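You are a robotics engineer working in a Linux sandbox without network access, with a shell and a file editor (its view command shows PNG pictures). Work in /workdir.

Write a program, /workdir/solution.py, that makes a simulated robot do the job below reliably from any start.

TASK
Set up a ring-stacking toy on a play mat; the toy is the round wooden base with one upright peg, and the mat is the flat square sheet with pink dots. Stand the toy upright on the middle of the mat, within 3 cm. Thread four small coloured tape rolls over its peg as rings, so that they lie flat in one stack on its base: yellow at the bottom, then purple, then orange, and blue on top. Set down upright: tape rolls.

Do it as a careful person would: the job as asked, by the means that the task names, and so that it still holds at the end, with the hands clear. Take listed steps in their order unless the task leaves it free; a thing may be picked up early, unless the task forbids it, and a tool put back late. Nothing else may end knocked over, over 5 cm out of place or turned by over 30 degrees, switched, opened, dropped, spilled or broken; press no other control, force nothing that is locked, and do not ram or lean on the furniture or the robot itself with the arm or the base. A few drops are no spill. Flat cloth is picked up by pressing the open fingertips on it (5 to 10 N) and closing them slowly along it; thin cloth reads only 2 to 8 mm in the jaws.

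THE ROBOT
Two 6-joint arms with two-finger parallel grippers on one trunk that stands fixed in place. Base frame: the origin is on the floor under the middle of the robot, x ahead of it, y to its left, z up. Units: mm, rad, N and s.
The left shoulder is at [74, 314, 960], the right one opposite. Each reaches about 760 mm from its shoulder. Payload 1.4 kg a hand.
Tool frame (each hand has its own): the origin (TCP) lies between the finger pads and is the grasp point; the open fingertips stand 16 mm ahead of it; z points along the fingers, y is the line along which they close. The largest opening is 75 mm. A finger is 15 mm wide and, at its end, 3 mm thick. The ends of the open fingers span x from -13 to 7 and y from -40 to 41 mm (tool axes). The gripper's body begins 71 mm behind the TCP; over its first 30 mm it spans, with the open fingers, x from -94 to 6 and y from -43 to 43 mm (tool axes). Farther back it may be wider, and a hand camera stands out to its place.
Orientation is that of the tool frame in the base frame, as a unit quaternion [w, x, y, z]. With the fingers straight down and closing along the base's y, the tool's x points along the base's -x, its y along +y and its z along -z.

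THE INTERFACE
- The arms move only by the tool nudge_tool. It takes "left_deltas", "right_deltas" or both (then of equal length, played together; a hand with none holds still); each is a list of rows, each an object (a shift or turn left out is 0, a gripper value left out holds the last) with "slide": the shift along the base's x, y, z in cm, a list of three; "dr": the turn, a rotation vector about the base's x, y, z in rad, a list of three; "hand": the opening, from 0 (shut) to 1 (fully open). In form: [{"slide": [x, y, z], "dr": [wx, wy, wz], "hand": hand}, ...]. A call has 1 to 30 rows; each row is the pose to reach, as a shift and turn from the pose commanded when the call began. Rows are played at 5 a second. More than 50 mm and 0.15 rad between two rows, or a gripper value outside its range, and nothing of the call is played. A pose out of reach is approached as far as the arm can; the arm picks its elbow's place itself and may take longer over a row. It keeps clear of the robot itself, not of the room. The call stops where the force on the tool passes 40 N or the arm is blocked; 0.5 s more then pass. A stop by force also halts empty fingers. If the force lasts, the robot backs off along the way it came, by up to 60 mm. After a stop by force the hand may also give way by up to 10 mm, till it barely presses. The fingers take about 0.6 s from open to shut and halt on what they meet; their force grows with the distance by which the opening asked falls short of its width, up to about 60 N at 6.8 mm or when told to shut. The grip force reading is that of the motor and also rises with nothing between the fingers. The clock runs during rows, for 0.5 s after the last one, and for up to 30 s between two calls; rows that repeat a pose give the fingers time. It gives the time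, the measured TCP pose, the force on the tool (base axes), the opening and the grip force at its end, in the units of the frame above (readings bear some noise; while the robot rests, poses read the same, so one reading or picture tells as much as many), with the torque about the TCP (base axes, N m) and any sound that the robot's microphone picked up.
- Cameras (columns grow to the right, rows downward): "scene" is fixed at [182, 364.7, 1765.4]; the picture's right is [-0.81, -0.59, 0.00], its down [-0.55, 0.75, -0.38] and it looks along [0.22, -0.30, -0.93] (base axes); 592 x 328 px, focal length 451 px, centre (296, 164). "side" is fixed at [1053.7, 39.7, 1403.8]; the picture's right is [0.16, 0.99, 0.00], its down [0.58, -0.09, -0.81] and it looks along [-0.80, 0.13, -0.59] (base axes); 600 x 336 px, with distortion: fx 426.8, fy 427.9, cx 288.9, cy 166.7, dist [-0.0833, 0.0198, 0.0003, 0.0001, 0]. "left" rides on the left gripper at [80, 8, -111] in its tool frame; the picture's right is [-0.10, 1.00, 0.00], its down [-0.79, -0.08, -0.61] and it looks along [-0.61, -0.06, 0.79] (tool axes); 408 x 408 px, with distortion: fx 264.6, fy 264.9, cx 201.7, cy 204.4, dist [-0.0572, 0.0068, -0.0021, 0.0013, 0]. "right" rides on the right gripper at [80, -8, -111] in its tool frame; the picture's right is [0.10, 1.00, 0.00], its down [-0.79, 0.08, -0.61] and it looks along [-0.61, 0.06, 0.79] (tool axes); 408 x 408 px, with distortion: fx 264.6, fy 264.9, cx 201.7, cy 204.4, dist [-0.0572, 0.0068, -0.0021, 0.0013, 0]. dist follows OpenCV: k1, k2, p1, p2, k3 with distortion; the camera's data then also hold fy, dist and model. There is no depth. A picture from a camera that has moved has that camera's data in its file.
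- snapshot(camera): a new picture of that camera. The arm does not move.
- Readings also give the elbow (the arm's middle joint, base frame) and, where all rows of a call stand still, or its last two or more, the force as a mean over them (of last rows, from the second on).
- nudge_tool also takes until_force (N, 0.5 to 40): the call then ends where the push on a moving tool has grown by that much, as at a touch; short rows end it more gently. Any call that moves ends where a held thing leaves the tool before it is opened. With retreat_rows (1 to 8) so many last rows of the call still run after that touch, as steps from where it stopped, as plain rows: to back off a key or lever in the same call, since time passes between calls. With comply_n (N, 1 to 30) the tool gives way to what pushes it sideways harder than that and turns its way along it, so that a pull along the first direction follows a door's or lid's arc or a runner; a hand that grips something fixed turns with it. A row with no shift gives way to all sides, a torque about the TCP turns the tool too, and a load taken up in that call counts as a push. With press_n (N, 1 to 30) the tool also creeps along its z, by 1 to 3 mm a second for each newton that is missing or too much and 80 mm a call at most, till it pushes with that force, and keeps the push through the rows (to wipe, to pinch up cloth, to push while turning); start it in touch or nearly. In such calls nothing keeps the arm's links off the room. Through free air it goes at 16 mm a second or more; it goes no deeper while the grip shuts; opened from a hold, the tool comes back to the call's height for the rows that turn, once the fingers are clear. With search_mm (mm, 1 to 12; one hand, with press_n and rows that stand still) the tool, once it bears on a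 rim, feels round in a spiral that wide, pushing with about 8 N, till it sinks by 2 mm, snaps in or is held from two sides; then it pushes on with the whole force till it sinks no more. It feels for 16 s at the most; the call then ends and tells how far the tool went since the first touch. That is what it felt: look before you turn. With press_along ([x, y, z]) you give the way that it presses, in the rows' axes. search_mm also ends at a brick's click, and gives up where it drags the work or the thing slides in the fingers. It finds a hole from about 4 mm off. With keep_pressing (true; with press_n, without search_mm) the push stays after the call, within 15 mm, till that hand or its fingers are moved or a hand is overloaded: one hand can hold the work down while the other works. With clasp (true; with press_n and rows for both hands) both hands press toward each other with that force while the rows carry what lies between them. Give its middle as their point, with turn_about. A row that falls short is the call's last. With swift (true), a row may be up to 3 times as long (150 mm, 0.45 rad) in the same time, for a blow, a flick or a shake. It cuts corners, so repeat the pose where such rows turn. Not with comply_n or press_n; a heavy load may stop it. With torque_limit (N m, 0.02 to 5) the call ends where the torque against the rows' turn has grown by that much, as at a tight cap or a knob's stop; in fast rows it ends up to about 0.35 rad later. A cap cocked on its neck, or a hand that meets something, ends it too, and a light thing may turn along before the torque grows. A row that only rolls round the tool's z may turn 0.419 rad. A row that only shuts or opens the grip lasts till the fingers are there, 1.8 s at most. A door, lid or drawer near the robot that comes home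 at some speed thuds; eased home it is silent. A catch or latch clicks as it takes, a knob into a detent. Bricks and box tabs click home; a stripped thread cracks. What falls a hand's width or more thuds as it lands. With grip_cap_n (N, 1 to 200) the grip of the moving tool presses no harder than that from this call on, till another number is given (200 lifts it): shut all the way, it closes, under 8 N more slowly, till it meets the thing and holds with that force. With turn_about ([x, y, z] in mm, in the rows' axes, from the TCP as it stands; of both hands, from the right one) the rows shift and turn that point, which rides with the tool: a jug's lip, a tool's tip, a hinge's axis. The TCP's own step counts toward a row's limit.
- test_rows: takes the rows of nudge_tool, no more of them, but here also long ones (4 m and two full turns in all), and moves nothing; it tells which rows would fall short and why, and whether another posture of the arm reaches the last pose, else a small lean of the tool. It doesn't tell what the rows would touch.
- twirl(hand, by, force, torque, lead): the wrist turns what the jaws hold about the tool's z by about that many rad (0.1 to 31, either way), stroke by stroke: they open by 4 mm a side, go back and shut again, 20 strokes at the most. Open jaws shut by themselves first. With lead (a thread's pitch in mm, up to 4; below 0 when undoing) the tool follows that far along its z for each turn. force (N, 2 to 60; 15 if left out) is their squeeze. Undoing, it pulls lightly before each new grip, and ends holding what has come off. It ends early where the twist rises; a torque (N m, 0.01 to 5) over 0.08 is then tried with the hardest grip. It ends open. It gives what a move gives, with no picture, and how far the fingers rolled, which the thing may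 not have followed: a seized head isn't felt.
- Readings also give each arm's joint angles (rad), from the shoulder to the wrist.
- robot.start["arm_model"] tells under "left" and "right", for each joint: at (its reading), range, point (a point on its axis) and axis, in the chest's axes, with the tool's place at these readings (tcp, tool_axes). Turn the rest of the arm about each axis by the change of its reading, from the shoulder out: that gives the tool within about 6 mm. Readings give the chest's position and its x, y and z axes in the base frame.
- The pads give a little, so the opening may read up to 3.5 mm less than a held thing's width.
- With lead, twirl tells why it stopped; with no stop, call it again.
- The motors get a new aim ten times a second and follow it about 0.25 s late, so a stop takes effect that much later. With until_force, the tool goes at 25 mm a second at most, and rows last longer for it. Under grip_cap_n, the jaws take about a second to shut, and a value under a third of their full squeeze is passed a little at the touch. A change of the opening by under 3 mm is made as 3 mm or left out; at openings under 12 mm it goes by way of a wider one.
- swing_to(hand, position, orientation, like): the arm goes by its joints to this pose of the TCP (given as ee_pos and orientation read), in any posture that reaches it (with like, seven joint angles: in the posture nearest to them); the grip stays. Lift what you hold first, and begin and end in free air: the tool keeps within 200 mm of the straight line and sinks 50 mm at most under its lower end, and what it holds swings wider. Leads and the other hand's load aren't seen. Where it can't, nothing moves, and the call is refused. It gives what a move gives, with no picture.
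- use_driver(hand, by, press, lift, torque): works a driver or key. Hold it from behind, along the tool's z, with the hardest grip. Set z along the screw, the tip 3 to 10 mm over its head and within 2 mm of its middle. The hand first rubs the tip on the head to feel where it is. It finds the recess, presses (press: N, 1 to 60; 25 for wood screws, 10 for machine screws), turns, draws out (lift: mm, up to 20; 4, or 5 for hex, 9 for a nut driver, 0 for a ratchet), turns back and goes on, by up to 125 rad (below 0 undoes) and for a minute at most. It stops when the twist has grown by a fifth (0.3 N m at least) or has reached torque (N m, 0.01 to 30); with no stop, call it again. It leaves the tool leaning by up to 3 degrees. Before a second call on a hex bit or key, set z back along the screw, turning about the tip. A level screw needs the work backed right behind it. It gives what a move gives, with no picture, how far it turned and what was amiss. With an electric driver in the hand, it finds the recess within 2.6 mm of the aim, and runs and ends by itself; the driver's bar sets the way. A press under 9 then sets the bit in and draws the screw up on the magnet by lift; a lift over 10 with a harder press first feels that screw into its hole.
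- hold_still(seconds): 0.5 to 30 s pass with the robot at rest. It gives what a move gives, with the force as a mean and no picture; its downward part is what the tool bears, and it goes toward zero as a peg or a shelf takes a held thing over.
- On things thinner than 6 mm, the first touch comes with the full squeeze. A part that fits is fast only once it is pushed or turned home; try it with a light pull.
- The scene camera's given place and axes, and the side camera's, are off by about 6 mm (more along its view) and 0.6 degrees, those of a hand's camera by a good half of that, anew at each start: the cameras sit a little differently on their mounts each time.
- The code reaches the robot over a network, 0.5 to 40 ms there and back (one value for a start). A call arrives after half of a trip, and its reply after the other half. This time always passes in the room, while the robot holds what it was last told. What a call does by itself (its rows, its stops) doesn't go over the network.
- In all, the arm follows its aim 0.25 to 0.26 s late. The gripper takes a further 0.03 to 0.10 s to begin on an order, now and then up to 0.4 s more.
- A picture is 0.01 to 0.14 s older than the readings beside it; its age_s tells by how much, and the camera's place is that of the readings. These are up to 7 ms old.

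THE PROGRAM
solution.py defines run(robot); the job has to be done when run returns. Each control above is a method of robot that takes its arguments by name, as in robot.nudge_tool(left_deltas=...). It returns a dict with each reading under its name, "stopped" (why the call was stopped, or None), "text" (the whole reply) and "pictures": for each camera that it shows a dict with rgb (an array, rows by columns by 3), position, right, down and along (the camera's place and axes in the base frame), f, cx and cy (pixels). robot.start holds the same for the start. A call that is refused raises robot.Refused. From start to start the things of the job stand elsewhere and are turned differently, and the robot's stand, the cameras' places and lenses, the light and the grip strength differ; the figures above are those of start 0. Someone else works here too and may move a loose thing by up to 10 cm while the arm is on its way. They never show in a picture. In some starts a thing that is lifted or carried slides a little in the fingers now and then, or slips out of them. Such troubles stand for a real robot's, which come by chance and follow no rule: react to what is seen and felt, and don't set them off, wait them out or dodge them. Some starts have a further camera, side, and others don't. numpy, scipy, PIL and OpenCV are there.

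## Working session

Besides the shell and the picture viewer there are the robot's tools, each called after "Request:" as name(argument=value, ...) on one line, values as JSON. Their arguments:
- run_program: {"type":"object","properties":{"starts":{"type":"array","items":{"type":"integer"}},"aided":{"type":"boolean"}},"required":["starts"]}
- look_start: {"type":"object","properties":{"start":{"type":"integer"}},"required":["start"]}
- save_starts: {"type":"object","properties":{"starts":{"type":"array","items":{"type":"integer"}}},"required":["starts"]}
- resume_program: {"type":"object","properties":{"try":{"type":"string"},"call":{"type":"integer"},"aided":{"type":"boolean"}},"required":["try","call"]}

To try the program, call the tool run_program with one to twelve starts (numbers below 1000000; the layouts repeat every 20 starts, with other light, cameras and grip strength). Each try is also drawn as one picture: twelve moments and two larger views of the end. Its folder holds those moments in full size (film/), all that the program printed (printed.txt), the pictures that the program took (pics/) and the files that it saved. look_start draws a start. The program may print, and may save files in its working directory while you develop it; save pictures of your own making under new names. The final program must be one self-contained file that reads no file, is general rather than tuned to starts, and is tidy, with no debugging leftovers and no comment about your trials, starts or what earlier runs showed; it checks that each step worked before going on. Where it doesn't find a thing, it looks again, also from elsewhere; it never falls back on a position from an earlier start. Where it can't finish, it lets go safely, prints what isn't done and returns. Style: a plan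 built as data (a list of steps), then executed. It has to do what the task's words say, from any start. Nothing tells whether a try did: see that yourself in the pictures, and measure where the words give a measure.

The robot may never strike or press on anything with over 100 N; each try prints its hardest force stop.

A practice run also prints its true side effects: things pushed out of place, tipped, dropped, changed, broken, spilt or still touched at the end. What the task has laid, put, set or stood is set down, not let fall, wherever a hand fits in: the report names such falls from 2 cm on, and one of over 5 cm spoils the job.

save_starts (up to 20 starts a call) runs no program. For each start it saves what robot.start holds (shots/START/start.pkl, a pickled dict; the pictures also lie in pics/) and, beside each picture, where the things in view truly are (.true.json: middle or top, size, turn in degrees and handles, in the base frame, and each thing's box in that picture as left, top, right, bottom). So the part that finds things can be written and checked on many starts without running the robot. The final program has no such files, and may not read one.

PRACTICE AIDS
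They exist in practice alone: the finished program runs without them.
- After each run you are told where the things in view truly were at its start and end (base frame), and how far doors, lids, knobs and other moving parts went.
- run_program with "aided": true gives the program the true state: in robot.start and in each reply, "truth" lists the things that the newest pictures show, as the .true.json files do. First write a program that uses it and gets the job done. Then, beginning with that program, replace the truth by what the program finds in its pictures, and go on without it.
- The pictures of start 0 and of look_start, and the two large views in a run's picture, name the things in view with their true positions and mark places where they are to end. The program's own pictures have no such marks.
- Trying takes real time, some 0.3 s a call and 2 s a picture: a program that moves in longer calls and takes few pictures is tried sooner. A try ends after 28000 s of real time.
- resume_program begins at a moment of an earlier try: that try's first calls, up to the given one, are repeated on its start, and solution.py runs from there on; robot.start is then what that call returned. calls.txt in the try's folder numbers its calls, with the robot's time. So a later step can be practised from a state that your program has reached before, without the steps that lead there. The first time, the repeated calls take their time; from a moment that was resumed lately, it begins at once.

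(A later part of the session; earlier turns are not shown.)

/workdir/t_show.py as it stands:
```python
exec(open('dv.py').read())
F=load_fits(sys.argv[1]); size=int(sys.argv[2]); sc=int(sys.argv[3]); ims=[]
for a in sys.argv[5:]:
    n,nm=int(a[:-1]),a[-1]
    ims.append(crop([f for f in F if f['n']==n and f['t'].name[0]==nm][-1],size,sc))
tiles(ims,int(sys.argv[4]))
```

Request:
run_program(starts=[40,41,42,43,45,46,47,50], aided=true)

```text
start 40: the program ran to its end; ended at 338 s after 193 calls; force stops 0; side effects: washi roll was dropped, not set down; washi roll was dropped, not set down; washi roll was dropped, not set down; washi roll was dropped, not set down; picture: runs/010_start40/film.png
truly, at the start (base frame, mm): tape roll stand middle [508.0, 368.0, 802.0], turned -64.0 degrees; dotted paper sheet middle [455.0, 50.0, 750.0], its own corners [[374.0, 120.0, 750.0], [384.0, -31.0, 750.0], [536.0, -21.0, 750.0], [526.0, 131.0, 750.0]], 100% lying open; washi tape roll middle [402.0, 298.0, 757.0], turned 172.0 degrees; peg of the tape roll stand top [508.0, 368.0, 762.0], turned -64.0 degrees; washi tape roll middle [360.0, -70.0, 757.0], turned 108.0 degrees; washi tape roll middle [443.0, -154.0, 757.0], turned -76.0 degrees; washi tape roll middle [500.0, -60.0, 757.0], turned 100.0 degrees; journal pen middle [612.0, -129.0, 756.0], turned 2.0 degrees; pen cap middle [616.0, -186.0, 756.0], turned 2.0 degrees
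truly, at the end (base frame, mm): tape roll stand middle [454.0, 53.0, 802.0], turned -107.0 degrees; dotted paper sheet middle [455.0, 50.0, 750.0], its own corners [[374.0, 120.0, 750.0], [384.0, -31.0, 750.0], [536.0, -20.0, 750.0], [525.0, 131.0, 750.0]], 100% lying open; washi tape roll middle [451.0, 54.0, 770.0], turned 130.0 degrees; peg of the tape roll stand top [454.0, 53.0, 762.0], turned -107.0 degrees; washi tape roll middle [453.0, 53.0, 785.0], turned 103.0 degrees; washi tape roll middle [455.0, 55.0, 800.0], turned -53.0 degrees; washi tape roll middle [455.0, 53.0, 815.0], turned 80.0 degrees
truly, parts that move: brayer drum turns from 0 (shut) to 360 (open) degrees: -0 at the start, -0 to -0 on the way, -0 at the end; album cover turns from 0 (shut) to 186 (open) degrees: -0 at the start, -0 to -0 on the way, -0 at the end; tweezer leg turns from 0 (shut) to 3 (open) degrees: -0 at the start, -0 to -0 on the way, -0 at the end; tape runner roller turns from 0 (shut) to 360 (open) degrees: -0 at the start, -0 to -0 on the way, -0 at the end; album ring half turns from 0 (shut) to 100 (open) degrees: 0 at the start, 0 to 0 on the way, 0 at the end
Trouble with 'thread the yellow roll over the peg': dropped on purpose.
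Trouble with 'thread the purple roll over the peg': dropped on purpose.
Trouble with 'thread the orange roll over the peg': dropped on purpose.
Trouble with 'thread the blue roll over the peg': dropped on purpose.
Done.
calls 193 clock 337.8 real 293

start 41: the program ran to its end; ended at 370 s after 205 calls; force stops 0; side effects: washi roll was dropped, not set down; washi roll was dropped, not set down; washi roll was dropped, not set down; picture: runs/010_start41/film.png
truly, at the start (base frame, mm): tape roll stand middle [597.0, 181.0, 802.0], turned -113.0 degrees; dotted paper sheet middle [428.0, -3.0, 750.0], its own corners [[420.0, 104.0, 750.0], [321.0, -11.0, 750.0], [435.0, -111.0, 750.0], [535.0, 4.0, 750.0]], 100% lying open; washi tape roll middle [514.0, 248.0, 757.0], turned 81.0 degrees; peg of the tape roll stand top [597.0, 181.0, 762.0], turned -113.0 degrees; washi tape roll middle [310.0, -71.0, 757.0], turned -113.0 degrees; washi tape roll middle [277.0, -216.0, 757.0], turned -111.0 degrees; washi tape roll middle [475.0, -124.0, 757.0], turned -30.0 degrees; journal pen middle [412.0, -241.0, 756.0], turned -43.0 degrees; pen cap middle [375.0, -284.0, 756.0], turned -43.0 degrees; tweezer leg middle [537.0, -207.0, 754.0], turned to -0.0 degrees (shut 0.0, open 3.0); tweezers middle [538.0, -216.0, 750.0], turned -91.0 degrees; album ring middle [394.0, -349.0, 752.0], turned -135.0 degrees; album ring half middle [374.0, -371.0, 752.0], turned to 0.0 degrees (shut 0.0, open 100.0); brayer drum middle [608.0, -64.0, 763.0], turned to -0.0 degrees (shut 0.0, open 360.0); leaf-shaped ink pad lid middle [516.0, -300.0, 763.0], turned -162.0 degrees; leaf-shaped ink pad middle [516.0, -300.0, 757.0], turned -162.0 degrees
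truly, at the end (base frame, mm): tape roll stand middle [428.0, -2.0, 802.0], turned -147.0 degrees; dotted paper sheet middle [428.0, -5.0, 750.0], its own corners [[422.0, 102.0, 750.0], [321.0, -11.0, 750.0], [435.0, -112.0, 750.0], [536.0, 1.0, 750.0]], 100% lying open; washi tape roll middle [429.0, -1.0, 770.0], turned 92.0 degrees; peg of the tape roll stand top [428.0, -2.0, 762.0], turned -147.0 degrees; washi tape roll middle [426.0, -1.0, 785.0], turned -42.0 degrees; washi tape roll middle [427.0, 1.0, 800.0], turned -83.0 degrees; washi tape roll middle [429.0, 0.0, 815.0], turned -69.0 degrees; jar lid middle [371.0, -583.0, 834.0], turned -135.0 degrees; journal card middle [244.0, -442.0, 750.0], turned -133.0 degrees; square ink pad lid middle [322.0, -506.0, 762.0], turned -127.0 degrees; wooden stamp middle [269.0, -566.0, 761.0], turned -121.0 degrees; journal card middle [180.0, -515.0, 750.0], turned -147.0 degrees; square ink pad middle [322.0, -506.0, 756.0], turned -127.0 degrees; bead jar middle [371.0, -583.0, 794.0], turned -135.0 degrees; lace strip middle [116.0, -574.0, 751.0], its own corners [[94.0, -521.0, 750.0], [77.0, -534.0, 750.0], [138.0, -628.0, 750.0], [155.0, -614.0, 750.0]], 100% lying open; album ring half middle [374.0, -371.0, 752.0], turned to 0.0 degrees (shut 0.0, open 100.0)
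truly, parts that move: tweezer leg turns from 0 (shut) to 3 (open) degrees: -0 at the start, -0 to -0 on the way, -0 at the end; album ring half turns from 0 (shut) to 100 (open) degrees: 0 at the start, 0 to 0 on the way, 0 at the end; brayer drum turns from 0 (shut) to 360 (open) degrees: -0 at the start, -0 to -0 on the way, -0 at the end; tape runner roller turns from 0 (shut) to 360 (open) degrees: -0 at the start, -0 to -0 on the way, -0 at the end
Trouble with 'thread the yellow roll over the peg': dropped on purpose.
Trouble with 'thread the purple roll over the peg': dropped on purpose.
Trouble with 'thread the orange roll over the peg': dropped on purpose.
Trouble with 'thread the blue roll over the peg': dropped on purpose.
Done.
calls 205 clock 369.9 real 336

start 42: the program ran to its end; ended at 331 s after 190 calls; force stops 0; side effects: washi roll was dropped, not set down; washi roll was dropped, not set down; picture: runs/010_start42/film.png
truly, at the start (base frame, mm): tape roll stand middle [520.0, 324.0, 802.0], turned -113.0 degrees; dotted paper sheet middle [505.0, 50.0, 750.0], its own corners [[424.0, 121.0, 750.0], [434.0, -31.0, 750.0], [586.0, -21.0, 750.0], [576.0, 131.0, 750.0]], 100% lying open; washi tape roll middle [490.0, 164.0, 757.0], turned -48.0 degrees; peg of the tape roll stand top [520.0, 324.0, 762.0], turned -113.0 degrees; washi tape roll middle [455.0, -153.0, 757.0], turned 91.0 degrees; washi tape roll middle [530.0, -287.0, 757.0], turned -4.0 degrees; washi tape roll middle [565.0, -92.0, 757.0], turned 110.0 degrees
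truly, at the end (base frame, mm): tape roll stand middle [508.0, 50.0, 802.0], turned -147.0 degrees; dotted paper sheet middle [507.0, 50.0, 750.0], its own corners [[425.0, 119.0, 750.0], [437.0, -32.0, 750.0], [589.0, -20.0, 750.0], [577.0, 131.0, 750.0]], 100% lying open; washi tape roll middle [509.0, 48.0, 770.0], turned -38.0 degrees; peg of the tape roll stand top [508.0, 50.0, 762.0], turned -147.0 degrees; washi tape roll middle [509.0, 52.0, 785.0], turned 109.0 degrees; washi tape roll middle [509.0, 51.0, 800.0], turned 22.0 degrees; washi tape roll middle [509.0, 52.0, 815.0], turned 103.0 degrees
truly, parts that move: brayer drum turns from 0 (shut) to 360 (open) degrees: -0 at the start, -0 to -0 on the way, -0 at the end; tweezer leg turns from 0 (shut) to 3 (open) degrees: -0 at the start, -0 to -0 on the way, -0 at the end; tape runner roller turns from 0 (shut) to 360 (open) degrees: -0 at the start, -0 to -0 on the way, -0 at the end; album ring half turns from 0 (shut) to 100 (open) degrees: 0 at the start, 0 to 0 on the way, 0 at the end
Trouble with 'thread the yellow roll over the peg': dropped on purpose.
Trouble with 'thread the purple roll over the peg': dropped on purpose.
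Trouble with 'thread the orange roll over the peg': dropped on purpose.
Trouble with 'thread the blue roll over the peg': dropped on purpose.
Done.
calls 190 clock 331.3 real 284

start 43: the program ran to its end; ended at 495 s after 265 calls; force stops 0; side effects: washi roll was dropped, not set down; washi roll was dropped, not set down; washi roll was dropped, not set down; picture: runs/010_start43/film.png
truly, at the start (base frame, mm): tape roll stand middle [406.0, 288.0, 802.0], turned 143.0 degrees; dotted paper sheet middle [405.0, 50.0, 750.0], its own corners [[324.0, 120.0, 750.0], [334.0, -31.0, 750.0], [486.0, -21.0, 750.0], [476.0, 131.0, 750.0]], 100% lying open; washi tape roll middle [348.0, 169.0, 757.0], turned -46.0 degrees; peg of the tape roll stand top [406.0, 288.0, 762.0], turned 143.0 degrees; washi tape roll middle [392.0, -177.0, 757.0], turned 159.0 degrees; washi tape roll middle [432.0, -286.0, 757.0], turned 164.0 degrees; washi tape roll middle [464.0, -115.0, 757.0], turned -141.0 degrees; journal pen middle [562.0, -129.0, 756.0], turned 2.0 degrees; pen cap middle [566.0, -186.0, 756.0], turned 2.0 degrees
truly, at the end (base frame, mm): tape roll stand middle [404.0, 52.0, 802.0], turned 109.0 degrees; dotted paper sheet middle [405.0, 50.0, 750.0], its own corners [[324.0, 120.0, 750.0], [334.0, -31.0, 750.0], [486.0, -21.0, 750.0], [475.0, 131.0, 750.0]], 100% lying open; washi tape roll middle [404.0, 52.0, 770.0], turned -25.0 degrees; peg of the tape roll stand top [404.0, 52.0, 762.0], turned 109.0 degrees; washi tape roll middle [404.0, 53.0, 785.0], turned 167.0 degrees; washi tape roll middle [404.0, 51.0, 800.0], turned -163.0 degrees; washi tape roll middle [408.0, 58.0, 815.0], turned -121.0 degrees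; journal card middle [592.0, -487.0, 750.0], turned -102.0 degrees; journal card middle [585.0, -390.0, 750.0], turned -88.0 degrees; lace strip middle [588.0, -575.0, 751.0], its own corners [[535.0, -552.0, 750.0], [532.0, -573.0, 750.0], [641.0, -597.0, 750.0], [644.0, -575.0, 750.0]], 100% lying open
truly, parts that move: brayer drum turns from 0 (shut) to 360 (open) degrees: -0 at the start, -0 to -0 on the way, -0 at the end; tweezer leg turns from 0 (shut) to 3 (open) degrees: -0 at the start, -0 to -0 on the way, -0 at the end; tape runner roller turns from 0 (shut) to 360 (open) degrees: -0 at the start, -0 to -0 on the way, -0 at the end; album ring half turns from 0 (shut) to 100 (open) degrees: 0 at the start, 0 to 0 on the way, 0 at the end
Trouble with 'thread the yellow roll over the peg': dropped on purpose.
Trouble with 'thread the yellow roll over the peg': the fingers missed yellow.
Trouble with 'thread the yellow roll over the peg': yellow does not sit well in the fingers.
Trouble with 'thread the purple roll over the peg': dropped on purpose.
Trouble with 'thread the orange roll over the peg': dropped on purpose.
Trouble with 'thread the blue roll over the peg': dropped on purpose.
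Done.
calls 265 clock 494.6 real 429

start 45: the program ran to its end; ended at 340 s after 190 calls; force stops 0; side effects: washi roll was dropped, not set down; washi roll was dropped, not set down; picture: runs/010_start45/film.png
truly, at the start (base frame, mm): tape roll stand middle [424.0, 392.0, 802.0], turned -149.0 degrees; dotted paper sheet middle [455.0, 100.0, 750.0], its own corners [[374.0, 170.0, 750.0], [384.0, 19.0, 750.0], [536.0, 29.0, 750.0], [526.0, 181.0, 750.0]], 100% lying open; washi tape roll middle [374.0, 283.0, 757.0], turned -153.0 degrees; peg of the tape roll stand top [424.0, 392.0, 762.0], turned -149.0 degrees; washi tape roll middle [369.0, -65.0, 757.0], turned 25.0 degrees; washi tape roll middle [474.0, -234.0, 757.0], turned 162.0 degrees; washi tape roll middle [558.0, -44.0, 757.0], turned -20.0 degrees; brayer drum middle [625.0, 185.0, 763.0], turned to -0.0 degrees (shut 0.0, open 360.0); brayer roller middle [625.0, 255.0, 758.0], turned -90.0 degrees; journal pen middle [612.0, -79.0, 756.0], turned 2.0 degrees; pen cap middle [616.0, -136.0, 756.0], turned 2.0 degrees
truly, at the end (base frame, mm): tape roll stand middle [453.0, 102.0, 802.0], turned 168.0 degrees; dotted paper sheet middle [455.0, 99.0, 750.0], its own corners [[374.0, 169.0, 750.0], [385.0, 18.0, 750.0], [537.0, 29.0, 750.0], [525.0, 181.0, 750.0]], 100% lying open; washi tape roll middle [453.0, 102.0, 770.0], turned -143.0 degrees; peg of the tape roll stand top [453.0, 102.0, 762.0], turned 168.0 degrees; washi tape roll middle [454.0, 103.0, 785.0], turned 27.0 degrees; washi tape roll middle [451.0, 105.0, 800.0], turned 177.0 degrees; washi tape roll middle [452.0, 103.0, 815.0], turned -23.0 degrees
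truly, parts that move: brayer drum turns from 0 (shut) to 360 (open) degrees: -0 at the start, -0 to -0 on the way, -0 at the end; tweezer leg turns from 0 (shut) to 3 (open) degrees: -0 at the start, -0 to -0 on the way, -0 at the end; tape runner roller turns from 0 (shut) to 360 (open) degrees: -0 at the start, -0 to -0 on the way, -0 at the end; album ring half turns from 0 (shut) to 100 (open) degrees: 0 at the start, 0 to 0 on the way, 0 at the end
Trouble with 'thread the yellow roll over the peg': dropped on purpose.
Trouble with 'thread the purple roll over the peg': dropped on purpose.
Trouble with 'thread the orange roll over the peg': dropped on purpose.
Trouble with 'thread the blue roll over the peg': dropped on purpose.
Done.
calls 190 clock 340.1 real 295

start 46: the program ran to its end; ended at 332 s after 188 calls; force stops 0; side effects: washi roll tipped; washi roll was dropped, not set down; washi roll was dropped, not set down; washi roll was dropped, not set down; picture: runs/010_start46/film.png
truly, at the start (base frame, mm): tape roll stand middle [462.0, 321.0, 802.0], turned -32.0 degrees; dotted paper sheet middle [455.0, 50.0, 750.0], its own corners [[374.0, 120.0, 750.0], [384.0, -31.0, 750.0], [536.0, -21.0, 750.0], [526.0, 131.0, 750.0]], 100% lying open; washi tape roll middle [358.0, 186.0, 757.0], turned 128.0 degrees; peg of the tape roll stand top [462.0, 321.0, 762.0], turned -32.0 degrees; washi tape roll middle [391.0, -117.0, 757.0], turned -12.0 degrees; washi tape roll middle [445.0, -310.0, 757.0], turned -123.0 degrees; washi tape roll middle [519.0, -120.0, 757.0], turned 102.0 degrees; journal pen middle [612.0, -129.0, 756.0], turned 2.0 degrees
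truly, at the end (base frame, mm): tape roll stand middle [457.0, 50.0, 802.0], turned -67.0 degrees; dotted paper sheet middle [455.0, 50.0, 750.0], its own corners [[373.0, 120.0, 750.0], [385.0, -31.0, 750.0], [536.0, -20.0, 750.0], [525.0, 132.0, 750.0]], 100% lying open; washi tape roll middle [458.0, 49.0, 770.0], turned 128.0 degrees; peg of the tape roll stand top [457.0, 50.0, 762.0], turned -67.0 degrees; washi tape roll middle [458.0, 51.0, 785.0], turned 156.0 degrees; washi tape roll middle [456.0, 49.0, 800.0], turned -92.0 degrees; washi tape roll middle [456.0, 50.0, 815.0], turned 98.0 degrees
truly, parts that move: brayer drum turns from 0 (shut) to 360 (open) degrees: -0 at the start, -0 to -0 on the way, -0 at the end; tweezer leg turns from 0 (shut) to 3 (open) degrees: -0 at the start, -0 to -0 on the way, -0 at the end; tape runner roller turns from 0 (shut) to 360 (open) degrees: -0 at the start, -0 to -0 on the way, -0 at the end; album ring half turns from 0 (shut) to 100 (open) degrees: 0 at the start, 0 to 0 on the way, 0 at the end
Trouble with 'thread the yellow roll over the peg': dropped on purpose.
Trouble with 'thread the purple roll over the peg': dropped on purpose.
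Trouble with 'thread the orange roll over the peg': dropped on purpose.
Trouble with 'thread the blue roll over the peg': dropped on purpose.
Done.
calls 188 clock 331.9 real 296

start 47: the program ran to its end; ended at 335 s after 191 calls; force stops 0; side effects: washi roll was dropped, not set down; washi roll was dropped, not set down; washi roll was dropped, not set down; picture: runs/010_start47/film.png
truly, at the start (base frame, mm): tape roll stand middle [559.0, 212.0, 802.0], turned -66.0 degrees; dotted paper sheet middle [505.0, 50.0, 750.0], its own corners [[424.0, 120.0, 750.0], [434.0, -31.0, 750.0], [586.0, -21.0, 750.0], [576.0, 131.0, 750.0]], 100% lying open; washi tape roll middle [423.0, 159.0, 757.0], turned -102.0 degrees; peg of the tape roll stand top [559.0, 212.0, 762.0], turned -66.0 degrees; washi tape roll middle [436.0, -153.0, 757.0], turned 94.0 degrees; washi tape roll middle [557.0, -280.0, 757.0], turned -99.0 degrees; washi tape roll middle [600.0, -132.0, 757.0], turned -95.0 degrees
truly, at the end (base frame, mm): tape roll stand middle [504.0, 51.0, 802.0], turned -86.0 degrees; dotted paper sheet middle [505.0, 49.0, 750.0], its own corners [[424.0, 120.0, 750.0], [435.0, -32.0, 750.0], [586.0, -21.0, 750.0], [576.0, 130.0, 750.0]], 100% lying open; washi tape roll middle [503.0, 51.0, 769.0], turned -84.0 degrees; peg of the tape roll stand top [504.0, 51.0, 762.0], turned -86.0 degrees; washi tape roll middle [505.0, 52.0, 784.0], turned 92.0 degrees; washi tape roll middle [504.0, 52.0, 799.0], turned -97.0 degrees; washi tape roll middle [502.0, 53.0, 814.0], turned -109.0 degrees
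truly, parts that move: brayer drum turns from 0 (shut) to 360 (open) degrees: -0 at the start, -0 to -0 on the way, -0 at the end; tweezer leg turns from 0 (shut) to 3 (open) degrees: -0 at the start, -0 to -0 on the way, -0 at the end; tape runner roller turns from 0 (shut) to 360 (open) degrees: -0 at the start, -0 to -0 on the way, -0 at the end; album ring half turns from 0 (shut) to 100 (open) degrees: 0 at the start, 0 to 0 on the way, 0 at the end
Trouble with 'thread the yellow roll over the peg': dropped on purpose.
Trouble with 'thread the purple roll over the peg': dropped on purpose.
Trouble with 'thread the orange roll over the peg': dropped on purpose.
Trouble with 'thread the blue roll over the peg': dropped on purpose.
Done.
calls 191 clock 335.3 real 297

start 50: the program ran to its end; ended at 297 s after 176 calls; force stops 0; side effects: washi roll was dropped, not set down; washi roll was dropped, not set down; picture: runs/010_start50/film.png
truly, at the start (base frame, mm): tape roll stand middle [506.0, -56.0, 802.0], turned -50.0 degrees; dotted paper sheet middle [357.0, -286.0, 750.0], its own corners [[350.0, -179.0, 750.0], [250.0, -294.0, 750.0], [365.0, -394.0, 750.0], [464.0, -279.0, 750.0]], 100% lying open; washi tape roll middle [390.0, -102.0, 757.0], turned -78.0 degrees; peg of the tape roll stand top [506.0, -56.0, 762.0], turned -50.0 degrees; washi tape roll middle [202.0, -446.0, 757.0], turned -76.0 degrees; washi tape roll middle [151.0, -566.0, 757.0], turned -117.0 degrees; washi tape roll middle [257.0, -525.0, 757.0], turned -160.0 degrees; journal pen middle [342.0, -524.0, 756.0], turned -43.0 degrees; pen cap middle [304.0, -567.0, 756.0], turned -43.0 degrees; brayer drum middle [537.0, -346.0, 763.0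], turned to -0.0 degrees (shut 0.0, open 360.0); tweezer leg middle [466.0, -489.0, 754.0], turned to -0.0 degrees (shut 0.0, open 3.0); tweezers middle [468.0, -499.0, 750.0], turned -91.0 degrees; leaf-shaped ink pad lid middle [445.0, -583.0, 763.0], turned -162.0 degrees; album ring middle [324.0, -632.0, 752.0], turned -135.0 degrees; leaf-shaped ink pad middle [445.0, -583.0, 757.0], turned -162.0 degrees; metal charm middle [468.0, -561.0, 752.0], turned -139.0 degrees
truly, at the end (base frame, mm): tape roll stand middle [360.0, -285.0, 802.0], turned -75.0 degrees; dotted paper sheet middle [357.0, -286.0, 750.0], its own corners [[350.0, -179.0, 750.0], [250.0, -293.0, 750.0], [365.0, -394.0, 750.0], [465.0, -279.0, 750.0]], 100% lying open; washi tape roll middle [362.0, -286.0, 769.0], turned -120.0 degrees; peg of the tape roll stand top [360.0, -285.0, 762.0], turned -75.0 degrees; washi tape roll middle [362.0, -283.0, 784.0], turned -27.0 degrees; washi tape roll middle [363.0, -283.0, 799.0], turned -37.0 degrees; washi tape roll middle [362.0, -284.0, 814.0], turned -110.0 degrees; pen cap middle [304.0, -567.0, 756.0], turned -43.0 degrees; journal pen middle [342.0, -524.0, 756.0], turned -43.0 degrees; album ring middle [324.0, -632.0, 752.0], turned -135.0 degrees; album ring half middle [304.0, -653.0, 752.0], turned to 0.0 degrees (shut 0.0, open 100.0); leaf-shaped ink pad lid middle [445.0, -583.0, 763.0], turned -162.0 degrees; tweezer leg middle [466.0, -489.0, 754.0], turned to -0.0 degrees (shut 0.0, open 3.0); leaf-shaped ink pad middle [445.0, -583.0, 757.0], turned -162.0 degrees; tweezers middle [468.0, -499.0, 750.0], turned -91.0 degrees; metal charm middle [468.0, -561.0, 752.0], turned -139.0 degrees
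truly, parts that move: brayer drum turns from 0 (shut) to 360 (open) degrees: -0 at the start, -0 to -0 on the way, -0 at the end; tweezer leg turns from 0 (shut) to 3 (open) degrees: -0 at the start, -0 to -0 on the way, -0 at the end; tape runner roller turns from 0 (shut) to 360 (open) degrees: -0 at the start, -0 to -0 on the way, -0 at the end; album ring half turns from 0 (shut) to 100 (open) degrees: 0 at the start, 0 to 0 on the way, 0 at the end
Trouble with 'thread the yellow roll over the peg': dropped on purpose.
Trouble with 'thread the purple roll over the peg': dropped on purpose.
Trouble with 'thread the orange roll over the peg': dropped on purpose.
Trouble with 'thread the blue roll over the peg': dropped on purpose.
Done.
calls 176 clock 296.8 real 261
```

```bash
cd /workdir && for r in runs/010*; do echo == $r; grep -A1 'DROP' $r/out.txt | grep -v '^--' | sed 's/array//g; s/  */ /g' | paste - - | cut -c1-260; done; python3 t_dist.py '010*' | cut -c1-400
```

```text
== runs/010_start40
!! DROP yellow 14 [415.1 266.4 890.8] toy [450.8 53.5 749.6]	!! LIES [(([421., 276., 757.]), 0), (([360., -70., 757.]), 0), (([ 443., -154., 757.]), 0), (([500., -60., 757.]), 0)]
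!! DROP purple 8 [361.7 -49.3 892.5] toy [451.3 53.8 748.9]	!! LIES [(([452., 53., 770.]), 0), (([357., -66., 757.]), 0), (([ 443., -154., 757.]), 0), (([500., -60., 757.]), 0)]
!! DROP orange 8 [ 436. -138.5 888.1] toy [450. 53.1 749.9]	!! LIES [(([451., 53., 770.]), 0), (([453., 53., 785.]), 0), (([ 452., -160., 757.]), 0), (([500., -60., 757.]), 0)]
!! DROP blue 11 [413.9 -7.8 892.1] toy [447.1 49.8 748.6]	!! LIES [(([451., 54., 770.]), 0), (([453., 54., 785.]), 0), (([454., 55., 800.]), 0), (([459., -30., 758.]), 1)]
== runs/010_start41
!! DROP yellow 15 [398.9 113.3 892.4] toy [427.6 2.4 748.2]	!! LIES [(([440., 140., 757.]), 0), (([310., -71., 757.]), 0), (([ 277., -216., 757.]), 0), (([ 475., -124., 757.]), 0)]
!! DROP purple 10 [376. -13. 892.9] toy [425.6 1.6 748.9]	!! LIES [(([429., -2., 770.]), 0), (([348., -45., 758.]), 0), (([ 277., -216., 757.]), 0), (([ 475., -124., 757.]), 0)]
!! DROP orange 10 [ 303.2 -162.9 890.9] toy [427.5 1.4 748.6]	!! LIES [(([429., -2., 770.]), 0), (([427., -2., 785.]), 0), (([ 289., -194., 757.]), 0), (([ 475., -124., 757.]), 0)]
!! DROP blue 10 [423.6 -34.7 891.8] toy [427.6 -0.8 745.8]	!! LIES [(([429., -1., 770.]), 0), (([426., -1., 785.]), 0), (([427., 0., 800.]), 0), (([454., -79., 758.]), 0)]
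== runs/010_start42
!! DROP yellow 5 [468.5 163.9 887.4] toy [492.9 44.3 751. ]	!! LIES [(([488., 163., 757.]), 0), (([ 455., -153., 757.]), 0), (([ 530., -287., 757.]), 0), (([565., -92., 757.]), 0)]
!! DROP purple 6 [ 426.4 -135.8 865.1] toy [494.8 46.6 749.7]	!! LIES [(([508., 48., 770.]), 0), (([ 452., -150., 757.]), 0), (([ 530., -287., 757.]), 0), (([565., -92., 757.]), 0)]
!! DROP orange 14 [ 499.9 -149. 893. ] toy [498.9 51.8 749.3]	!! LIES [(([508., 48., 770.]), 0), (([508., 50., 785.]), 0), (([ 520., -196., 757.]), 0), (([565., -92., 757.]), 0)]
!! DROP blue 6 [548.2 -94.3 892.6] toy [498.7 53. 748.7]	!! LIES [(([509., 48., 770.]), 0), (([509., 51., 785.]), 0), (([508., 51., 800.]), 0), (([563., -94., 757.]), 0)]
== runs/010_start43
!! DROP yellow 14 [397.8 59.1 893.6] toy [400.1 46.5 750.8]	!! LIES [(([394., 96., 767.]), 28), (([ 392., -177., 757.]), 0), (([ 432., -286., 757.]), 0), (([ 464., -115., 757.]), 0)]
!! DROP purple 13 [378.6 -34.9 894.7] toy [402.5 47.5 749.2]	!! LIES [(([403., 52., 770.]), 0), (([388., -88., 757.]), 0), (([ 432., -286., 757.]), 0), (([ 464., -115., 757.]), 0)]
!! DROP orange 17 [412.2 -77.5 894.2] toy [402.8 48.7 750.4]	!! LIES [(([403., 52., 770.]), 0), (([404., 54., 785.]), 0), (([423., -99., 765.]), 21), (([ 464., -115., 757.]), 0)]
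!! DROP blue 5 [ 459.5 -113. 889.1] toy [403.3 50.3 750.8]	!! LIES [(([403., 52., 769.]), 0), (([404., 54., 784.]), 0), (([403., 51., 799.]), 0), (([ 461., -112., 757.]), 0)]
== runs/010_start45
!! DROP yellow 14 [399.5 241.6 892.4] toy [450.9 100. 749.4]	!! LIES [(([396., 256., 757.]), 0), (([369., -65., 757.]), 0), (([ 474., -234., 757.]), 0), (([558., -44., 757.]), 0)]
!! DROP purple 5 [357.6 -66.7 888.8] toy [448.4 97.2 750.8]	!! LIES [(([454., 101., 770.]), 0), (([366., -65., 757.]), 0), (([ 474., -234., 757.]), 0), (([558., -44., 757.]), 0)]
!! DROP orange 7 [ 456.5 -232.7 892.1] toy [448.7 96.9 748.7]	!! LIES [(([454., 101., 770.]), 0), (([455., 102., 785.]), 0), (([ 473., -235., 757.]), 0), (([558., -44., 757.]), 0)]
!! DROP blue 14 [402.1 28.7 892.7] toy [449.1 97.8 749.4]	!! LIES [(([453., 102., 770.]), 0), (([454., 103., 785.]), 0), (([451., 105., 800.]), 0), (([451., 20., 758.]), 1)]
== runs/010_start46
!! DROP yellow 5 [340.2 183.3 890.6] toy [442.1 43.4 747.9]	!! LIES [(([359., 188., 757.]), 0), (([ 391., -117., 757.]), 0), (([ 445., -310., 757.]), 0), (([ 519., -120., 757.]), 0)]
!! DROP purple 17 [403.7 73.5 891.5] toy [443.5 46.2 748.6]	!! LIES [(([458., 50., 770.]), 0), (([371., 69., 758.]), 179), (([ 445., -310., 757.]), 0), (([ 519., -120., 757.]), 0)]
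!! DROP orange 23 [399.2 0.7 896.2] toy [448.7 56.3 752.5]	!! LIES [(([458., 49., 770.]), 0), (([458., 51., 785.]), 180), (([421., -14., 758.]), 0), (([ 519., -120., 757.]), 0)]
!! DROP blue 10 [472.9 -68. 896.5] toy [449.3 55.4 752.7]	!! LIES [(([458., 49., 770.]), 0), (([458., 51., 785.]), 180), (([456., 49., 800.]), 0), (([ 508., -104., 757.]), 0)]
== runs/010_start47
!! DROP yellow 5 [430.8 93.9 891.4] toy [498. 54.5 749.4]	!! LIES [(([430., 94., 758.]), 0), (([ 436., -153., 757.]), 0), (([ 557., -280., 757.]), 0), (([ 600., -132., 757.]), 0)]
!! DROP purple 10 [436.3 -97.8 892.3] toy [499.2 54.7 747.5]	!! LIES [(([503., 51., 770.]), 0), (([ 429., -138., 757.]), 0), (([ 557., -280., 757.]), 0), (([ 600., -132., 757.]), 0)]
!! DROP orange 11 [ 551.7 -217.7 892.3] toy [504.5 62.1 749.7]	!! LIES [(([503., 51., 770.]), 0), (([505., 52., 785.]), 0), (([ 555., -257., 757.]), 0), (([ 600., -132., 757.]), 0)]
!! DROP blue 10 [565.4 -86.5 891.1] toy [504.3 63. 748.6]	!! LIES [(([503., 51., 769.]), 0), (([505., 52., 784.]), 0), (([504., 52., 799.]), 0), (([ 594., -126., 757.]), 0)]
== runs/010_start50
!! DROP yellow 3 [374.9 -91.6 860.5] toy [ 352.3 -278.4 748.3]	!! LIES [(([ 387., -102., 757.]), 0), (([ 202., -446., 757.]), 0), (([ 151., -566., 757.]), 0), (([ 257., -525., 757.]), 0)]
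!! DROP purple 3 [ 193.4 -441.6 866.5] toy [ 351.7 -279.2 749.2]	!! LIES [(([ 362., -286., 770.]), 0), (([ 204., -447., 757.]), 0), (([ 151., -566., 757.]), 0), (([ 257., -525., 757.]), 0)]
!! DROP orange 12 [ 287.7 -430.5 890.8] toy [ 351.4 -279.9 747.6]	!! LIES [(([ 362., -286., 770.]), 0), (([ 362., -283., 785.]), 0), (([ 267., -462., 757.]), 0), (([ 257., -525., 757.]), 0)]
!! DROP blue 4 [ 246.7 -518.9 883.8] toy [ 353.6 -278.9 747.3]	!! LIES [(([ 362., -286., 770.]), 0), (([ 362., -283., 785.]), 0), (([ 363., -283., 800.]), 0), (([ 255., -525., 757.]), 0)]
010_start40 moved yellow@44 [ 19. -22.   0.]; moved orange@135 [ 9. -6.  0.]; moved blue@170 [-41.  30.   1.]
010_start41 moved yellow@47 [ -74. -108.    0.]; moved purple@94 [38. 26.  1.]; moved orange@134 [12. 22.  0.]; moved blue@184 [-21.  45.   1.]
010_start42 moved orange@132 [-10.  91.   0.]
010_start43 tilt yellow@48 28; tilt yellow@48 28; tilt yellow@51 28; tilt yellow@51 28; tilt yellow@51 28; tilt yellow@53 28; tilt yellow@53 28; tilt yellow@55 28; tilt yellow@55 28; tilt yellow@57 28; tilt yellow@57 28; slide yellow@60 [10.9  3.5  0.7] lean 0.0; tilt yellow@60 28; tilt yellow@60 28; slide yellow@60 [-0.9  1.  -3.5] lean 38.0; tilt yellow@60 28; slide yellow@62 [-1.3  1.1  5.8] le
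010_start45 moved yellow@43 [ 22. -27.   0.]; moved blue@167 [-107.   64.    1.]
010_start46 tilt purple@84 179; moved purple@84 [-20. 186.   1.]; tilt purple@86 179; tilt purple@88 179; tilt purple@91 179; tilt purple@93 180; tilt purple@95 179; tilt purple@104 180; moved orange@130 [-24. 296.   1.]; moved blue@165 [-11.  16.   0.]
010_start47 moved yellow@44 [  7. -65.   1.]; moved purple@85 [-7. 15.  0.]; moved orange@133 [-2. 23.  0.]; moved blue@169 [-6.  6.  0.]
010_start50 moved orange@105 [36. 43.  0.]; moved orange@107 [19. 24.  0.]; moved orange@121 [61. 37.  0.]
```

```bash
cd /workdir && sed -n '/DROP yellow/,/DROP purple/p' runs/010_start43/out.txt | cut -c1-200 | head -90
```

```text
!! DROP yellow 14 [397.8  59.1 893.6] toy [400.1  46.5 750.8]
!! LIES [(array([394.,  96., 767.]), 28), (array([ 392., -177.,  757.]), 0), (array([ 432., -286.,  757.]), 0), (array([ 464., -115.,  757.]), 0)]
!! Trouble with 'thread the yellow roll over the peg': dropped on purpose.
  release 40
  travel 41 t=92 l [394.   49.9 934.5] [-36.8  -0. ] err [ 2.1 -0.8  0.9] [0.  0.2] F [7.5, -4.1, 1.5]
    mat 42 True [401.2  44.3 750.7] [ 0.  -0.2  0.5  0.1 -2.   1.2] [-0.9  0.   2.3]
    fit 42 toy [400.5  46.3 751.4] d [ 0.4 -0.2  0.5] lean 0.3 m 0.93 tool [ -4.5   0.6 176.7] true [404.  53. 802.] tilt 0 err [-3.6 -6.5  1.4]
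    fit 42 yellow [399.8  59.8 763. ] d [-0.7 13.4 -0.4] lean 0.7 m 0.27 tool [  4.   10.8 165.1] true [394.  96. 767.] tilt 28 err [  5.7 -36.3   3.5]
  travel 43 t=94 l [393.1  51.9 934.7] [-36.7  -0. ] err [-0.1 -1.3 -2.8] [-0.2 -0.3] F [9.5, -6.5, 2.5]
    fit 44 toy [400.8  46.6 751.6] d [0.3 0.3 0.2] lean 0.3 m 0.93 tool [ -9.6   3.  172.9] true [404.  53. 802.] tilt 0 err [-3.4 -6.1  1.6]
    fit 44 yellow [399.8  60.  763.2] d [-1.  13.4 -0.4] lean 0.7 m 0.27 tool [ -0.7  13.1 161.3] true [394.  96. 767.] tilt 28 err [  5.8 -36.    3.7]
  travel 45 t=97 l [391.5  46.1 934.7] [ 3.5 -0. ] err [-0.  -1.1 -2.6] [-0.  -0.2] F [-5.2, 3.7, -2.0]
    fit 46 toy [400.8  48.1 750.2] d [ 0.   1.4 -1.4] lean 0.2 m 0.92 tool [ -9.9   1.7 174.3] true [404.  53. 802.] tilt 0 err [-3.3 -4.9  0.2]
    fit 46 yellow [402.1  63.6 762. ] d [ 1.3 15.6 -0.2] lean 0.7 m 0.27 tool [-12.1  17.2 162.5] true [394.  96. 767.] tilt 28 err [  8.1 -32.4   2.5]
grasp yellow left 111.56 [-25.   79.3  44. ]
  travel 47 t=103 l [397.4  57.6 894.7] [ 79.3 -25. ] err [-0.9 -1.2  0.5] [0.3 0. ] F [7.0, -2.6, 0.5]
    fit 48 yellow [389.7  91.6 753.7] d [-1.6 -2.   3. ] lean 0.0 m 0.77 tool [-84.9  12.  107.9] true [394.  96. 767.] tilt 28 err [-4.3 -4.4 -5.8]
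    fit 48 yellow [390.6  87.7 758.5] d [ 0.8 -3.9  4.7] lean 26.7 m 0.76 tool [-82.8  11.7 104.6] true [394.  96. 767.] tilt 28 err [-4.1 -5.  -1.8]
grasp yellow left 3.79 [ 35.  -78.3 -48. ]
  travel 50 t=115 l [388.4  98.  819.3] [-78.3  35. ] err [-1.2  0.3 -1.7] [-0.1 -0.1] F [-0.5, -0.4, 2.6]
    fit 51 yellow [389.2  79.7 753.2] d [ -0.6 -11.9  -0.5] lean 0.0 m 0.92 tool [17.7 -0.  57.8] true [394.  96. 767.] tilt 28 err [ -4.8 -16.3  -6.3]
    fit 51 yellow [389.4  78.5 752.2] d [ 0.2 -1.2 -1. ] lean 0.0 m 0.92 tool [17.4 -0.1 59.2] true [394.  96. 767.] tilt 28 err [ -4.6 -17.5  -7.3]
    fit 51 yellow [387.8  80.9 758.4] d [-1.6  2.4  6.2] lean 14.3 m 0.95 tool [17.5 -0.3 51.9] true [394.  96. 767.] tilt 28 err [ -5.7 -13.4  -1.3]
  travel 52 t=118 l [370.9 162.1 894.7] [-78.3  28.6] err [ 0.3 -0.7 -0.2] [-0.1 -0.1] F [1.1, -2.1, -0.1]
    fit 53 yellow [389.5  86.4 757.1] d [ 1.2  3.7 -1.1] lean 0.0 m 0.86 tool [ -5.2   5.  151.6] true [394.  96. 767.] tilt 28 err [-4.5 -9.6 -2.4]
    fit 53 yellow [388.7  88.8 767.7] d [1.  7.9 9.3] lean 42.1 m 0.96 tool [ -2.7   4.8 140.4] true [394.  96. 767.] tilt 28 err [-6.1 -2.2  6.2]
grasp yellow left 1.71 [ 35.  -78.7 -48. ]
grasp yellow left 1.04 [ -20.   -37.4 -117. ]
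grasp yellow left 1.34 [ 30.  -78.7 -14.4]
grasp yellow left 1.28 [ 35.  -48.9 -48. ]
grasp yellow left 1.35 [ 30.  -78.7 -48.9]
grasp yellow left 1.31 [-20.   43.6  44. ]
grasp yellow left 2.03 [  30.   -78.7 -117.4]
grasp yellow left 1.23 [ 35.  -47.1 -48. ]
grasp yellow left 1.34 [ 30.  -78.7 -47.1]
grasp yellow left 1.24 [ -20.  -117.7 -117. ]
grasp yellow left 2.16 [ 30.  -78.7  43.3]
grasp yellow right 1.84 [ 35.  115.6  57.1]
grasp yellow right 4.23 [ 10.  107.3   0.6]
grasp yellow left 1.34 [ 30.  -78.7 -14.4]
  travel 54 t=123 l [372.5 170.2 894.7] [-78.7  28.6] err [-0.8 -0.8 -0.2] [-0.1 -0.2] F [-6.1, -0.6, -0.9]
    fit 55 yellow [388.2  92.4 764.2] d [ 0.3 -1.4 -1.5] lean 0.0 m 0.87 tool [-10.1   4.1 146.3] true [394.  96. 767.] tilt 28 err [-5.8 -3.6  4.7]
    fit 55 yellow [388.1  90.6 770.2] d [-0.6  1.7  2.5] lean 43.6 m 0.97 tool [ -9.    3.8 141.2] true [394.  96. 767.] tilt 28 err [-6.8 -0.4  8.6]
grasp yellow left 1.34 [ 30.  -78.5 -14.4]
  travel 56 t=126 l [386.1 101.4 834. ] [-78.5  30. ] err [-0.3  1.3  0.2] [ 0.3 -0.1] F [0.6, 1.3, 2.5]
    fit 57 yellow [387.4  89.8 763.5] d [ 0.2 -5.9 -4.6] lean 0.1 m 0.88 tool [20.6  1.1 61.5] true [394.  96. 767.] tilt 28 err [-6.6 -6.2  4. ]
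    fit 57 yellow [387.4  87.6 768.9] d [-0.7 -2.9 -1.3] lean 42.4 m 0.96 tool [21.4  1.  57.1] true [394.  96. 767.] tilt 28 err [-7.3 -3.4  7.4]
  glide 58 t=127 l [385.5  98.4 822.8] [-78.5  30. ] err [-0.1  0.5 -0.5] [ 0.1 -0.2] F [0.4, 0.3, 2.5]
  glide 59 t=128 l [385.5  98.4 787.8] [-78.5  30. ] err [-2.7 -0.6 -0.4] [-0.4  0.1] F [-1.8, 1.5, 3.0]
    fit 60 yellow [384.2  99.2 765.3] d [-2.5  6.6 -1.7] lean 0.0 m 0.83 tool [ 8.9  3.4 12.4] true [394.  96. 767.] tilt 28 err [-9.8  3.2  5.8]
    fit 60 yellow [384.4  98.4 764.5] d [ 0.1 -0.8 -0.8] lean 0.0 m 0.84 tool [ 8.6  3.4 13.5] true [394.  96. 767.] tilt 28 err [-9.6  2.4  5. ]
    fit 60 yellow [386.1  95.1 769.5] d [-1.3  7.4  0.7] lean 38.0 m 0.92 tool [ 7.7  4.4 10. ] true [394.  96. 767.] tilt 28 err [-8.8  3.6  8.5]
  glide 61 t=130 l [384.  105.3 788.8] [-78.5  30. ] err [-1.5 -0.3  0.8] [-0.2 -0.2] F [3.7, -1.5, -1.4]
    fit 62 yellow [386.8 103.4 766. ] d [ 1.6  3.9 -1.9] lean 0.0 m 0.79 tool [ 6.4  5.5 15.8] true [394.  96. 767.] tilt 28 err [-7.2  7.4  6.5]
    fit 62 yellow [387.3  99.1 771.4] d [1.1 4.  1.8] lean 35.7 m 0.90 tool [ 4.4  5.1 12.4] true [394.  96. 767.] tilt 28 err [-7.6  7.4 10.5]
  glide 63 t=130 l [385.2 109.1 790.8] [-78.5  30. ] err [ 1.2 -1.1  0.2] [-0.1  0.1] F [-5.8, 0.7, 1.1]
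  grip 64 0.6 0.0
!! Trouble with 'thread the yellow roll over the peg': the fingers missed yellow.
  release 65
  glide 66 t=140 l [386.8 107.9 894.7] [-78.8  30.2] err [2.3 0.1 0.9] [0.1 0.2] F [0.2, -0.7, -2.7]
  travel 67 t=144 l [393.8  49.8 934.7] [-36.8  -0. ] err [1.5 0.1 0.4] [-0.   0.3] F [1.5, 0.5, 0.5]
    mat 68 True [401.1  44.2 750.7] [ 0.  -0.2  0.5  0.1 -2.   1.2] [-0.9  0.   2.3]
    fit 68 toy [399.6  46.1 751.2] d [-1.2 -1.9  1. ] lean 0.3 m 0.92 tool [ -5.    0.2 176.7] true [404.  53. 802.] tilt 0 err [-4.5 -6.6  1.2]
    fit 68 yellow [398.8  59.4 762.8] d [-0.7 13.2 -0.4] lean 0.8 m 0.26 tool [  3.4  10.3 165. ] true [394.  96. 767.] tilt 28 err [  4.8 -36.7   3.3]
  travel 69 t=145 l [392.1  51.7 934.7] [-36.8  -0. ] err [ 0.4  0.7 -4.4] [ 0.2 -0.3] F [1.3, -1.2, -1.6]
    fit 70 toy [400.2  47.3 751.5] d [0.6 1.2 0.3] lean 0.3 m 0.93 tool [-10.6   2.3 171.5] true [404.  53. 802.] tilt 0 err [-4.  -5.4  1.5]
    fit 70 yellow [399.5  60.6 763.1] d [-0.6 13.2 -0.4] lean 0.7 m 0.27 tool [ -2.1  12.4 159.9] true [394.  96. 767.] tilt 28 err [  5.5 -35.5   3.6]
  travel 71 t=148 l [390.9  46.8 934.7] [ 3.5 -0. ] err [-0.6  0.7 -0. ] [0.  0.1] F [-4.8, 4.1, -2.1]
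    fit 72 toy [401.2  48.1 750.7] d [ 1.1  0.7 -0.8] lean 0.1 m 0.95 tool [-10.5  -1.6 176.8] true [404.  53. 802.] tilt 0 err [-2.9 -4.9  0.7]
    fit 72 yellow [403.1  63.7 762.5] d [ 1.9 15.6 -0.2] lean 0.7 m 0.27 tool [-13.4  13.9 165.1] true [394.  96. 767.] tilt 28 err [  9.1 -32.4   3. ]
grasp yellow left 2.03 [ 35.  -77.5 -47.9]
  travel 73 t=155 l [369.4 180.1 894.7] [-77.5  28.6] err [-1.6 -0.8  2.3] [-0.5  0.2] F [2.1, -1.3, -0.1]
    fit 74 yellow [387.7  97.5 769.1] d [ 1.3 -5.8 -0.9] lean 0.0 m 0.83 tool [-15.4   4.3 146.7] true [394.  96. 767.] tilt 28 err [-6.3  1.5  9.6]
    fit 74 yellow [387.6  95.4 775.2] d [ 0.3 -3.7  3.8] lean 45.2 m 0.97 tool [-14.5   3.7 141.7] true [394.  96. 767.] tilt 28 err [-7.5  4.6 13.5]
grasp yellow left 2.18 [ 35.  -78.  -47.9]
grasp yellow left 1.04 [ -20.   -37.4 -116.9]
grasp yellow left 1.36 [ 30.  -78.  -14.4]
grasp yellow left 1.32 [-20.   43.1  44.1]
grasp yellow left 1.37 [ 25.  -78.  -37.4]
grasp yellow left 1.31 [-20.   43.6  44.1]
grasp yellow left 2.06 [  30.   -78.  -117.4]
grasp yellow left 1.31 [ 35.  -47.1 -47.9]
grasp yellow left 1.37 [ 30.  -78.  -47.1]
grasp yellow left 1.24 [ -20.  -117.7 -116.9]
grasp yellow left 2.19 [ 30.  -78.   43.3]
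grasp yellow right 1.84 [ 35.  115.6  57.1]
grasp yellow right 3.07 [ 10.  107.9   0.6]
grasp yellow left 1.36 [ 30.  -78.  -14.4]
  travel 75 t=160 l [370.3 176.5 894.7] [-78.   28.6] err [-0.   0.6  0.4] [0.1 0.1] F [-3.7, 1.4, -0.5]
    fit 76 yellow [386.6  99.1 772. ] d [ 0.1 -1.5 -1. ] lean 0.0 m 0.86 tool [-13.8   1.9 140.1] true [394.  96. 767.] tilt 28 err [-7.4  3.1 12.5]
```

```bash
cd /workdir && python3 t_show.py runs/010_start43 200 2 3 48y 51y 53y 57y 60y 74y; sed -n '/DROP yellow/,/DROP purple/p' runs/010_start43/out.txt | cut -c1-170 | sed -n '91,125p' | grep -v '^grasp'
```

```text
    fit 76 yellow [386.1  96.6 777.7] d [-1.5  1.2  2.5] lean 40.4 m 0.96 tool [-13.5   0.8 135.4] true [394.  96. 767.] tilt 28 err [-8.9  5.3 16.4]
  travel 77 t=163 l [384.  106.3 842. ] [-77.9  25. ] err [-0.5  1.6 -0.5] [ 0.1 -0.1] F [0.1, 0.2, 1.6]
    fit 78 yellow [387.   96.4 771.7] d [ 1.9 -4.9 -4.2] lean 0.0 m 0.82 tool [16.   2.8 61.7] true [394.  96. 767.] tilt 28 err [-7.   0.4 12.2]
    fit 78 yellow [387.1  87.5 768.2] d [ 1.  -9.1 -9.6] lean 39.3 m 0.96 tool [14.5  1.8 68.2] true [394.  96. 767.] tilt 28 err [-7.2 -3.8  7. ]
  travel 79 t=165 l [372.7 155.  894.7] [-77.9  25. ] err [ 1.7 -0.7  1.5] [0.  0.2] F [3.5, -1.8, -0.3]
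    fit 80 yellow [388.9  92.2 764.8] d [ 2.1 -0.  -1.7] lean 0.0 m 0.81 tool [ -4.1   2.7 139.9] true [394.  96. 767.] tilt 28 err [-5.1 -3.8  5.3]
    fit 80 yellow [389.2  88.8 767.7] d [ 2.1  1.3 -0.5] lean 38.5 m 0.96 tool [ -3.6   2.4 138.2] true [394.  96. 767.] tilt 28 err [-5.7 -2.7  6.5]
  travel 81 t=168 l [387.2  99.1 831.9] [-78.7  30. ] err [-0.1  1.1 -0.9] [0.3 0. ] F [0.7, 0.4, 2.1]
    fit 82 yellow [387.9  89.8 762.5] d [-0.4 -3.5 -3.5] lean 0.0 m 0.85 tool [21.7  1.4 58.3] true [394.  96. 767.] tilt 28 err [-6.1 -6.2  3. ]
    fit 82 yellow [388.3  87.5 767.8] d [-1.  -1.3  0.1] lean 42.2 m 0.96 tool [22.4  1.4 54. ] true [394.  96. 767.] tilt 28 err [-6.6 -3.5  6.4]
  glide 83 t=170 l [386.3  98.2 786.7] [-78.7  30. ] err [-0.6 -0.3 -1.6] [ 0.2 -0.6] F [0.8, 0.4, 1.6]
    fit 84 yellow [384.5  96.6 763.3] d [-3.   4.1 -2.6] lean 0.0 m 0.83 tool [ 6.7  0.4 13.5] true [394.  96. 767.] tilt 28 err [-9.5  0.6  3.8]
    fit 84 yellow [388.7  85.2 760.2] d [ 0.4 -2.4 -7.7] lean 28.9 m 0.91 tool [ 1.2  1.6 21.1] true [394.  96. 767.] tilt 28 err [-6.7 -7.5 -0.3]
  glide 85 t=170 l [386.1  94.2 780.1] [-78.7  30. ] err [-3.   0.2 -2.1] [ 0.2 -0.3] F [-0.8, 1.3, 1.5]
    fit 86 yellow [387.9  92.2 757.5] d [ 0.7  3.7 -1.7] lean 0.0 m 0.84 tool [ 4.3  6.  13.2] true [394.  96. 767.] tilt 28 err [-6.1 -3.8 -2. ]
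    fit 86 yellow [386.6  87.7 762.9] d [-2.1  2.6  2.8] lean 31.1 m 0.90 tool [1.9 4.2 9.6] true [394.  96. 767.] tilt 28 err [-7.6 -4.4  2.4]
  glide 87 t=171 l [385.2  97.3 782.7] [-78.7  30. ] err [-0.8 -1.2  0.6] [-0.   0.1] F [2.2, -0.8, -3.1]
  grip 88 43.2 16.1
  glide 89 t=175 l [384.4  96.6 802. ] [-78.7  30.1] err [ 3.4 -2.8  3.4] [-0.5  0.6] F [4.9, -1.9, -3.8]
    fit 90 yellow [388.9  82.8 779.6] d [ 1.3 -1.4 -5.5] lean 26.7 m 0.00 tool [ 3.5  0.1 20.9] true [394.  95. 788.] tilt 26 err [-6.2 -9.  -1.7]
    fit 90 yellow [389.2  81.2 779.1] d [ 0.3 -1.6 -0.4] lean 25.8 m 0.00 tool [ 2.1 -0.2 22.2] true [394.  95. 788.] tilt 26 err [ -6.1 -10.8  -2.1]
!! Trouble with 'thread the yellow roll over the peg': yellow does not sit well in the fingers.
  travel 92 t=180 l [334.6 107.9 802.9] [-81.7  30. ] err [-1.6  1.8 -1.7] [-0.2 -0.6] F [-0.6, -1.1, 1.8]
  glide 93 t=182 l [334.6 107.9 782.9] [-81.7  30. ] err [-1.5  0.5  0.1] [ 0.2 -0.2] F [-1.1, -0.9, 0.3]
  release 94
  glide 95 t=186 l [332.  108.1 894.7] [-81.6  29.8] err [ 1.1 -0.7  1.9] [0.  0.5] F [-0.1, 0.1, -3.2]
  travel 96 t=189 l [291.8 148.5 894.7] [-47.2  22.9] err [0.5 0.1 1.9] [-0.1  0.3] F [3.2, -0.4, 0.7]
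    fit 97 yellow [334.6  98.2 749.3] d [ 0.9 -4.9 -1.5] lean 0.0 m 0.85 tool [ -6.   -2.1 154.9] true [340. 104. 758.] tilt 0 err [-5.4 -5.8 -1.2]
  travel 98 t=192 l [330.2 103.  814.9] [-47.8  35. ] err [ 0.4 -1.4 -1.4] [ 0.3 -0.4] F [-0.2, 1.0, 2.8]
    fit 99 yellow [333.2  97.7 750. ] d [-1.4 -0.5  0.7] lean 0.2 m 0.91 tool [28.   1.2 49.7] true [340. 104. 758.] tilt 0 err [-6.8 -6.3 -0.5]
  glide 100 t=194 l [328.8 102.5 770.6] [-47.8  35. ] err [ 0.1  2.9 -2.5] [ 0.2 -0.2] F [-1.4, 0.6, 4.1]
```

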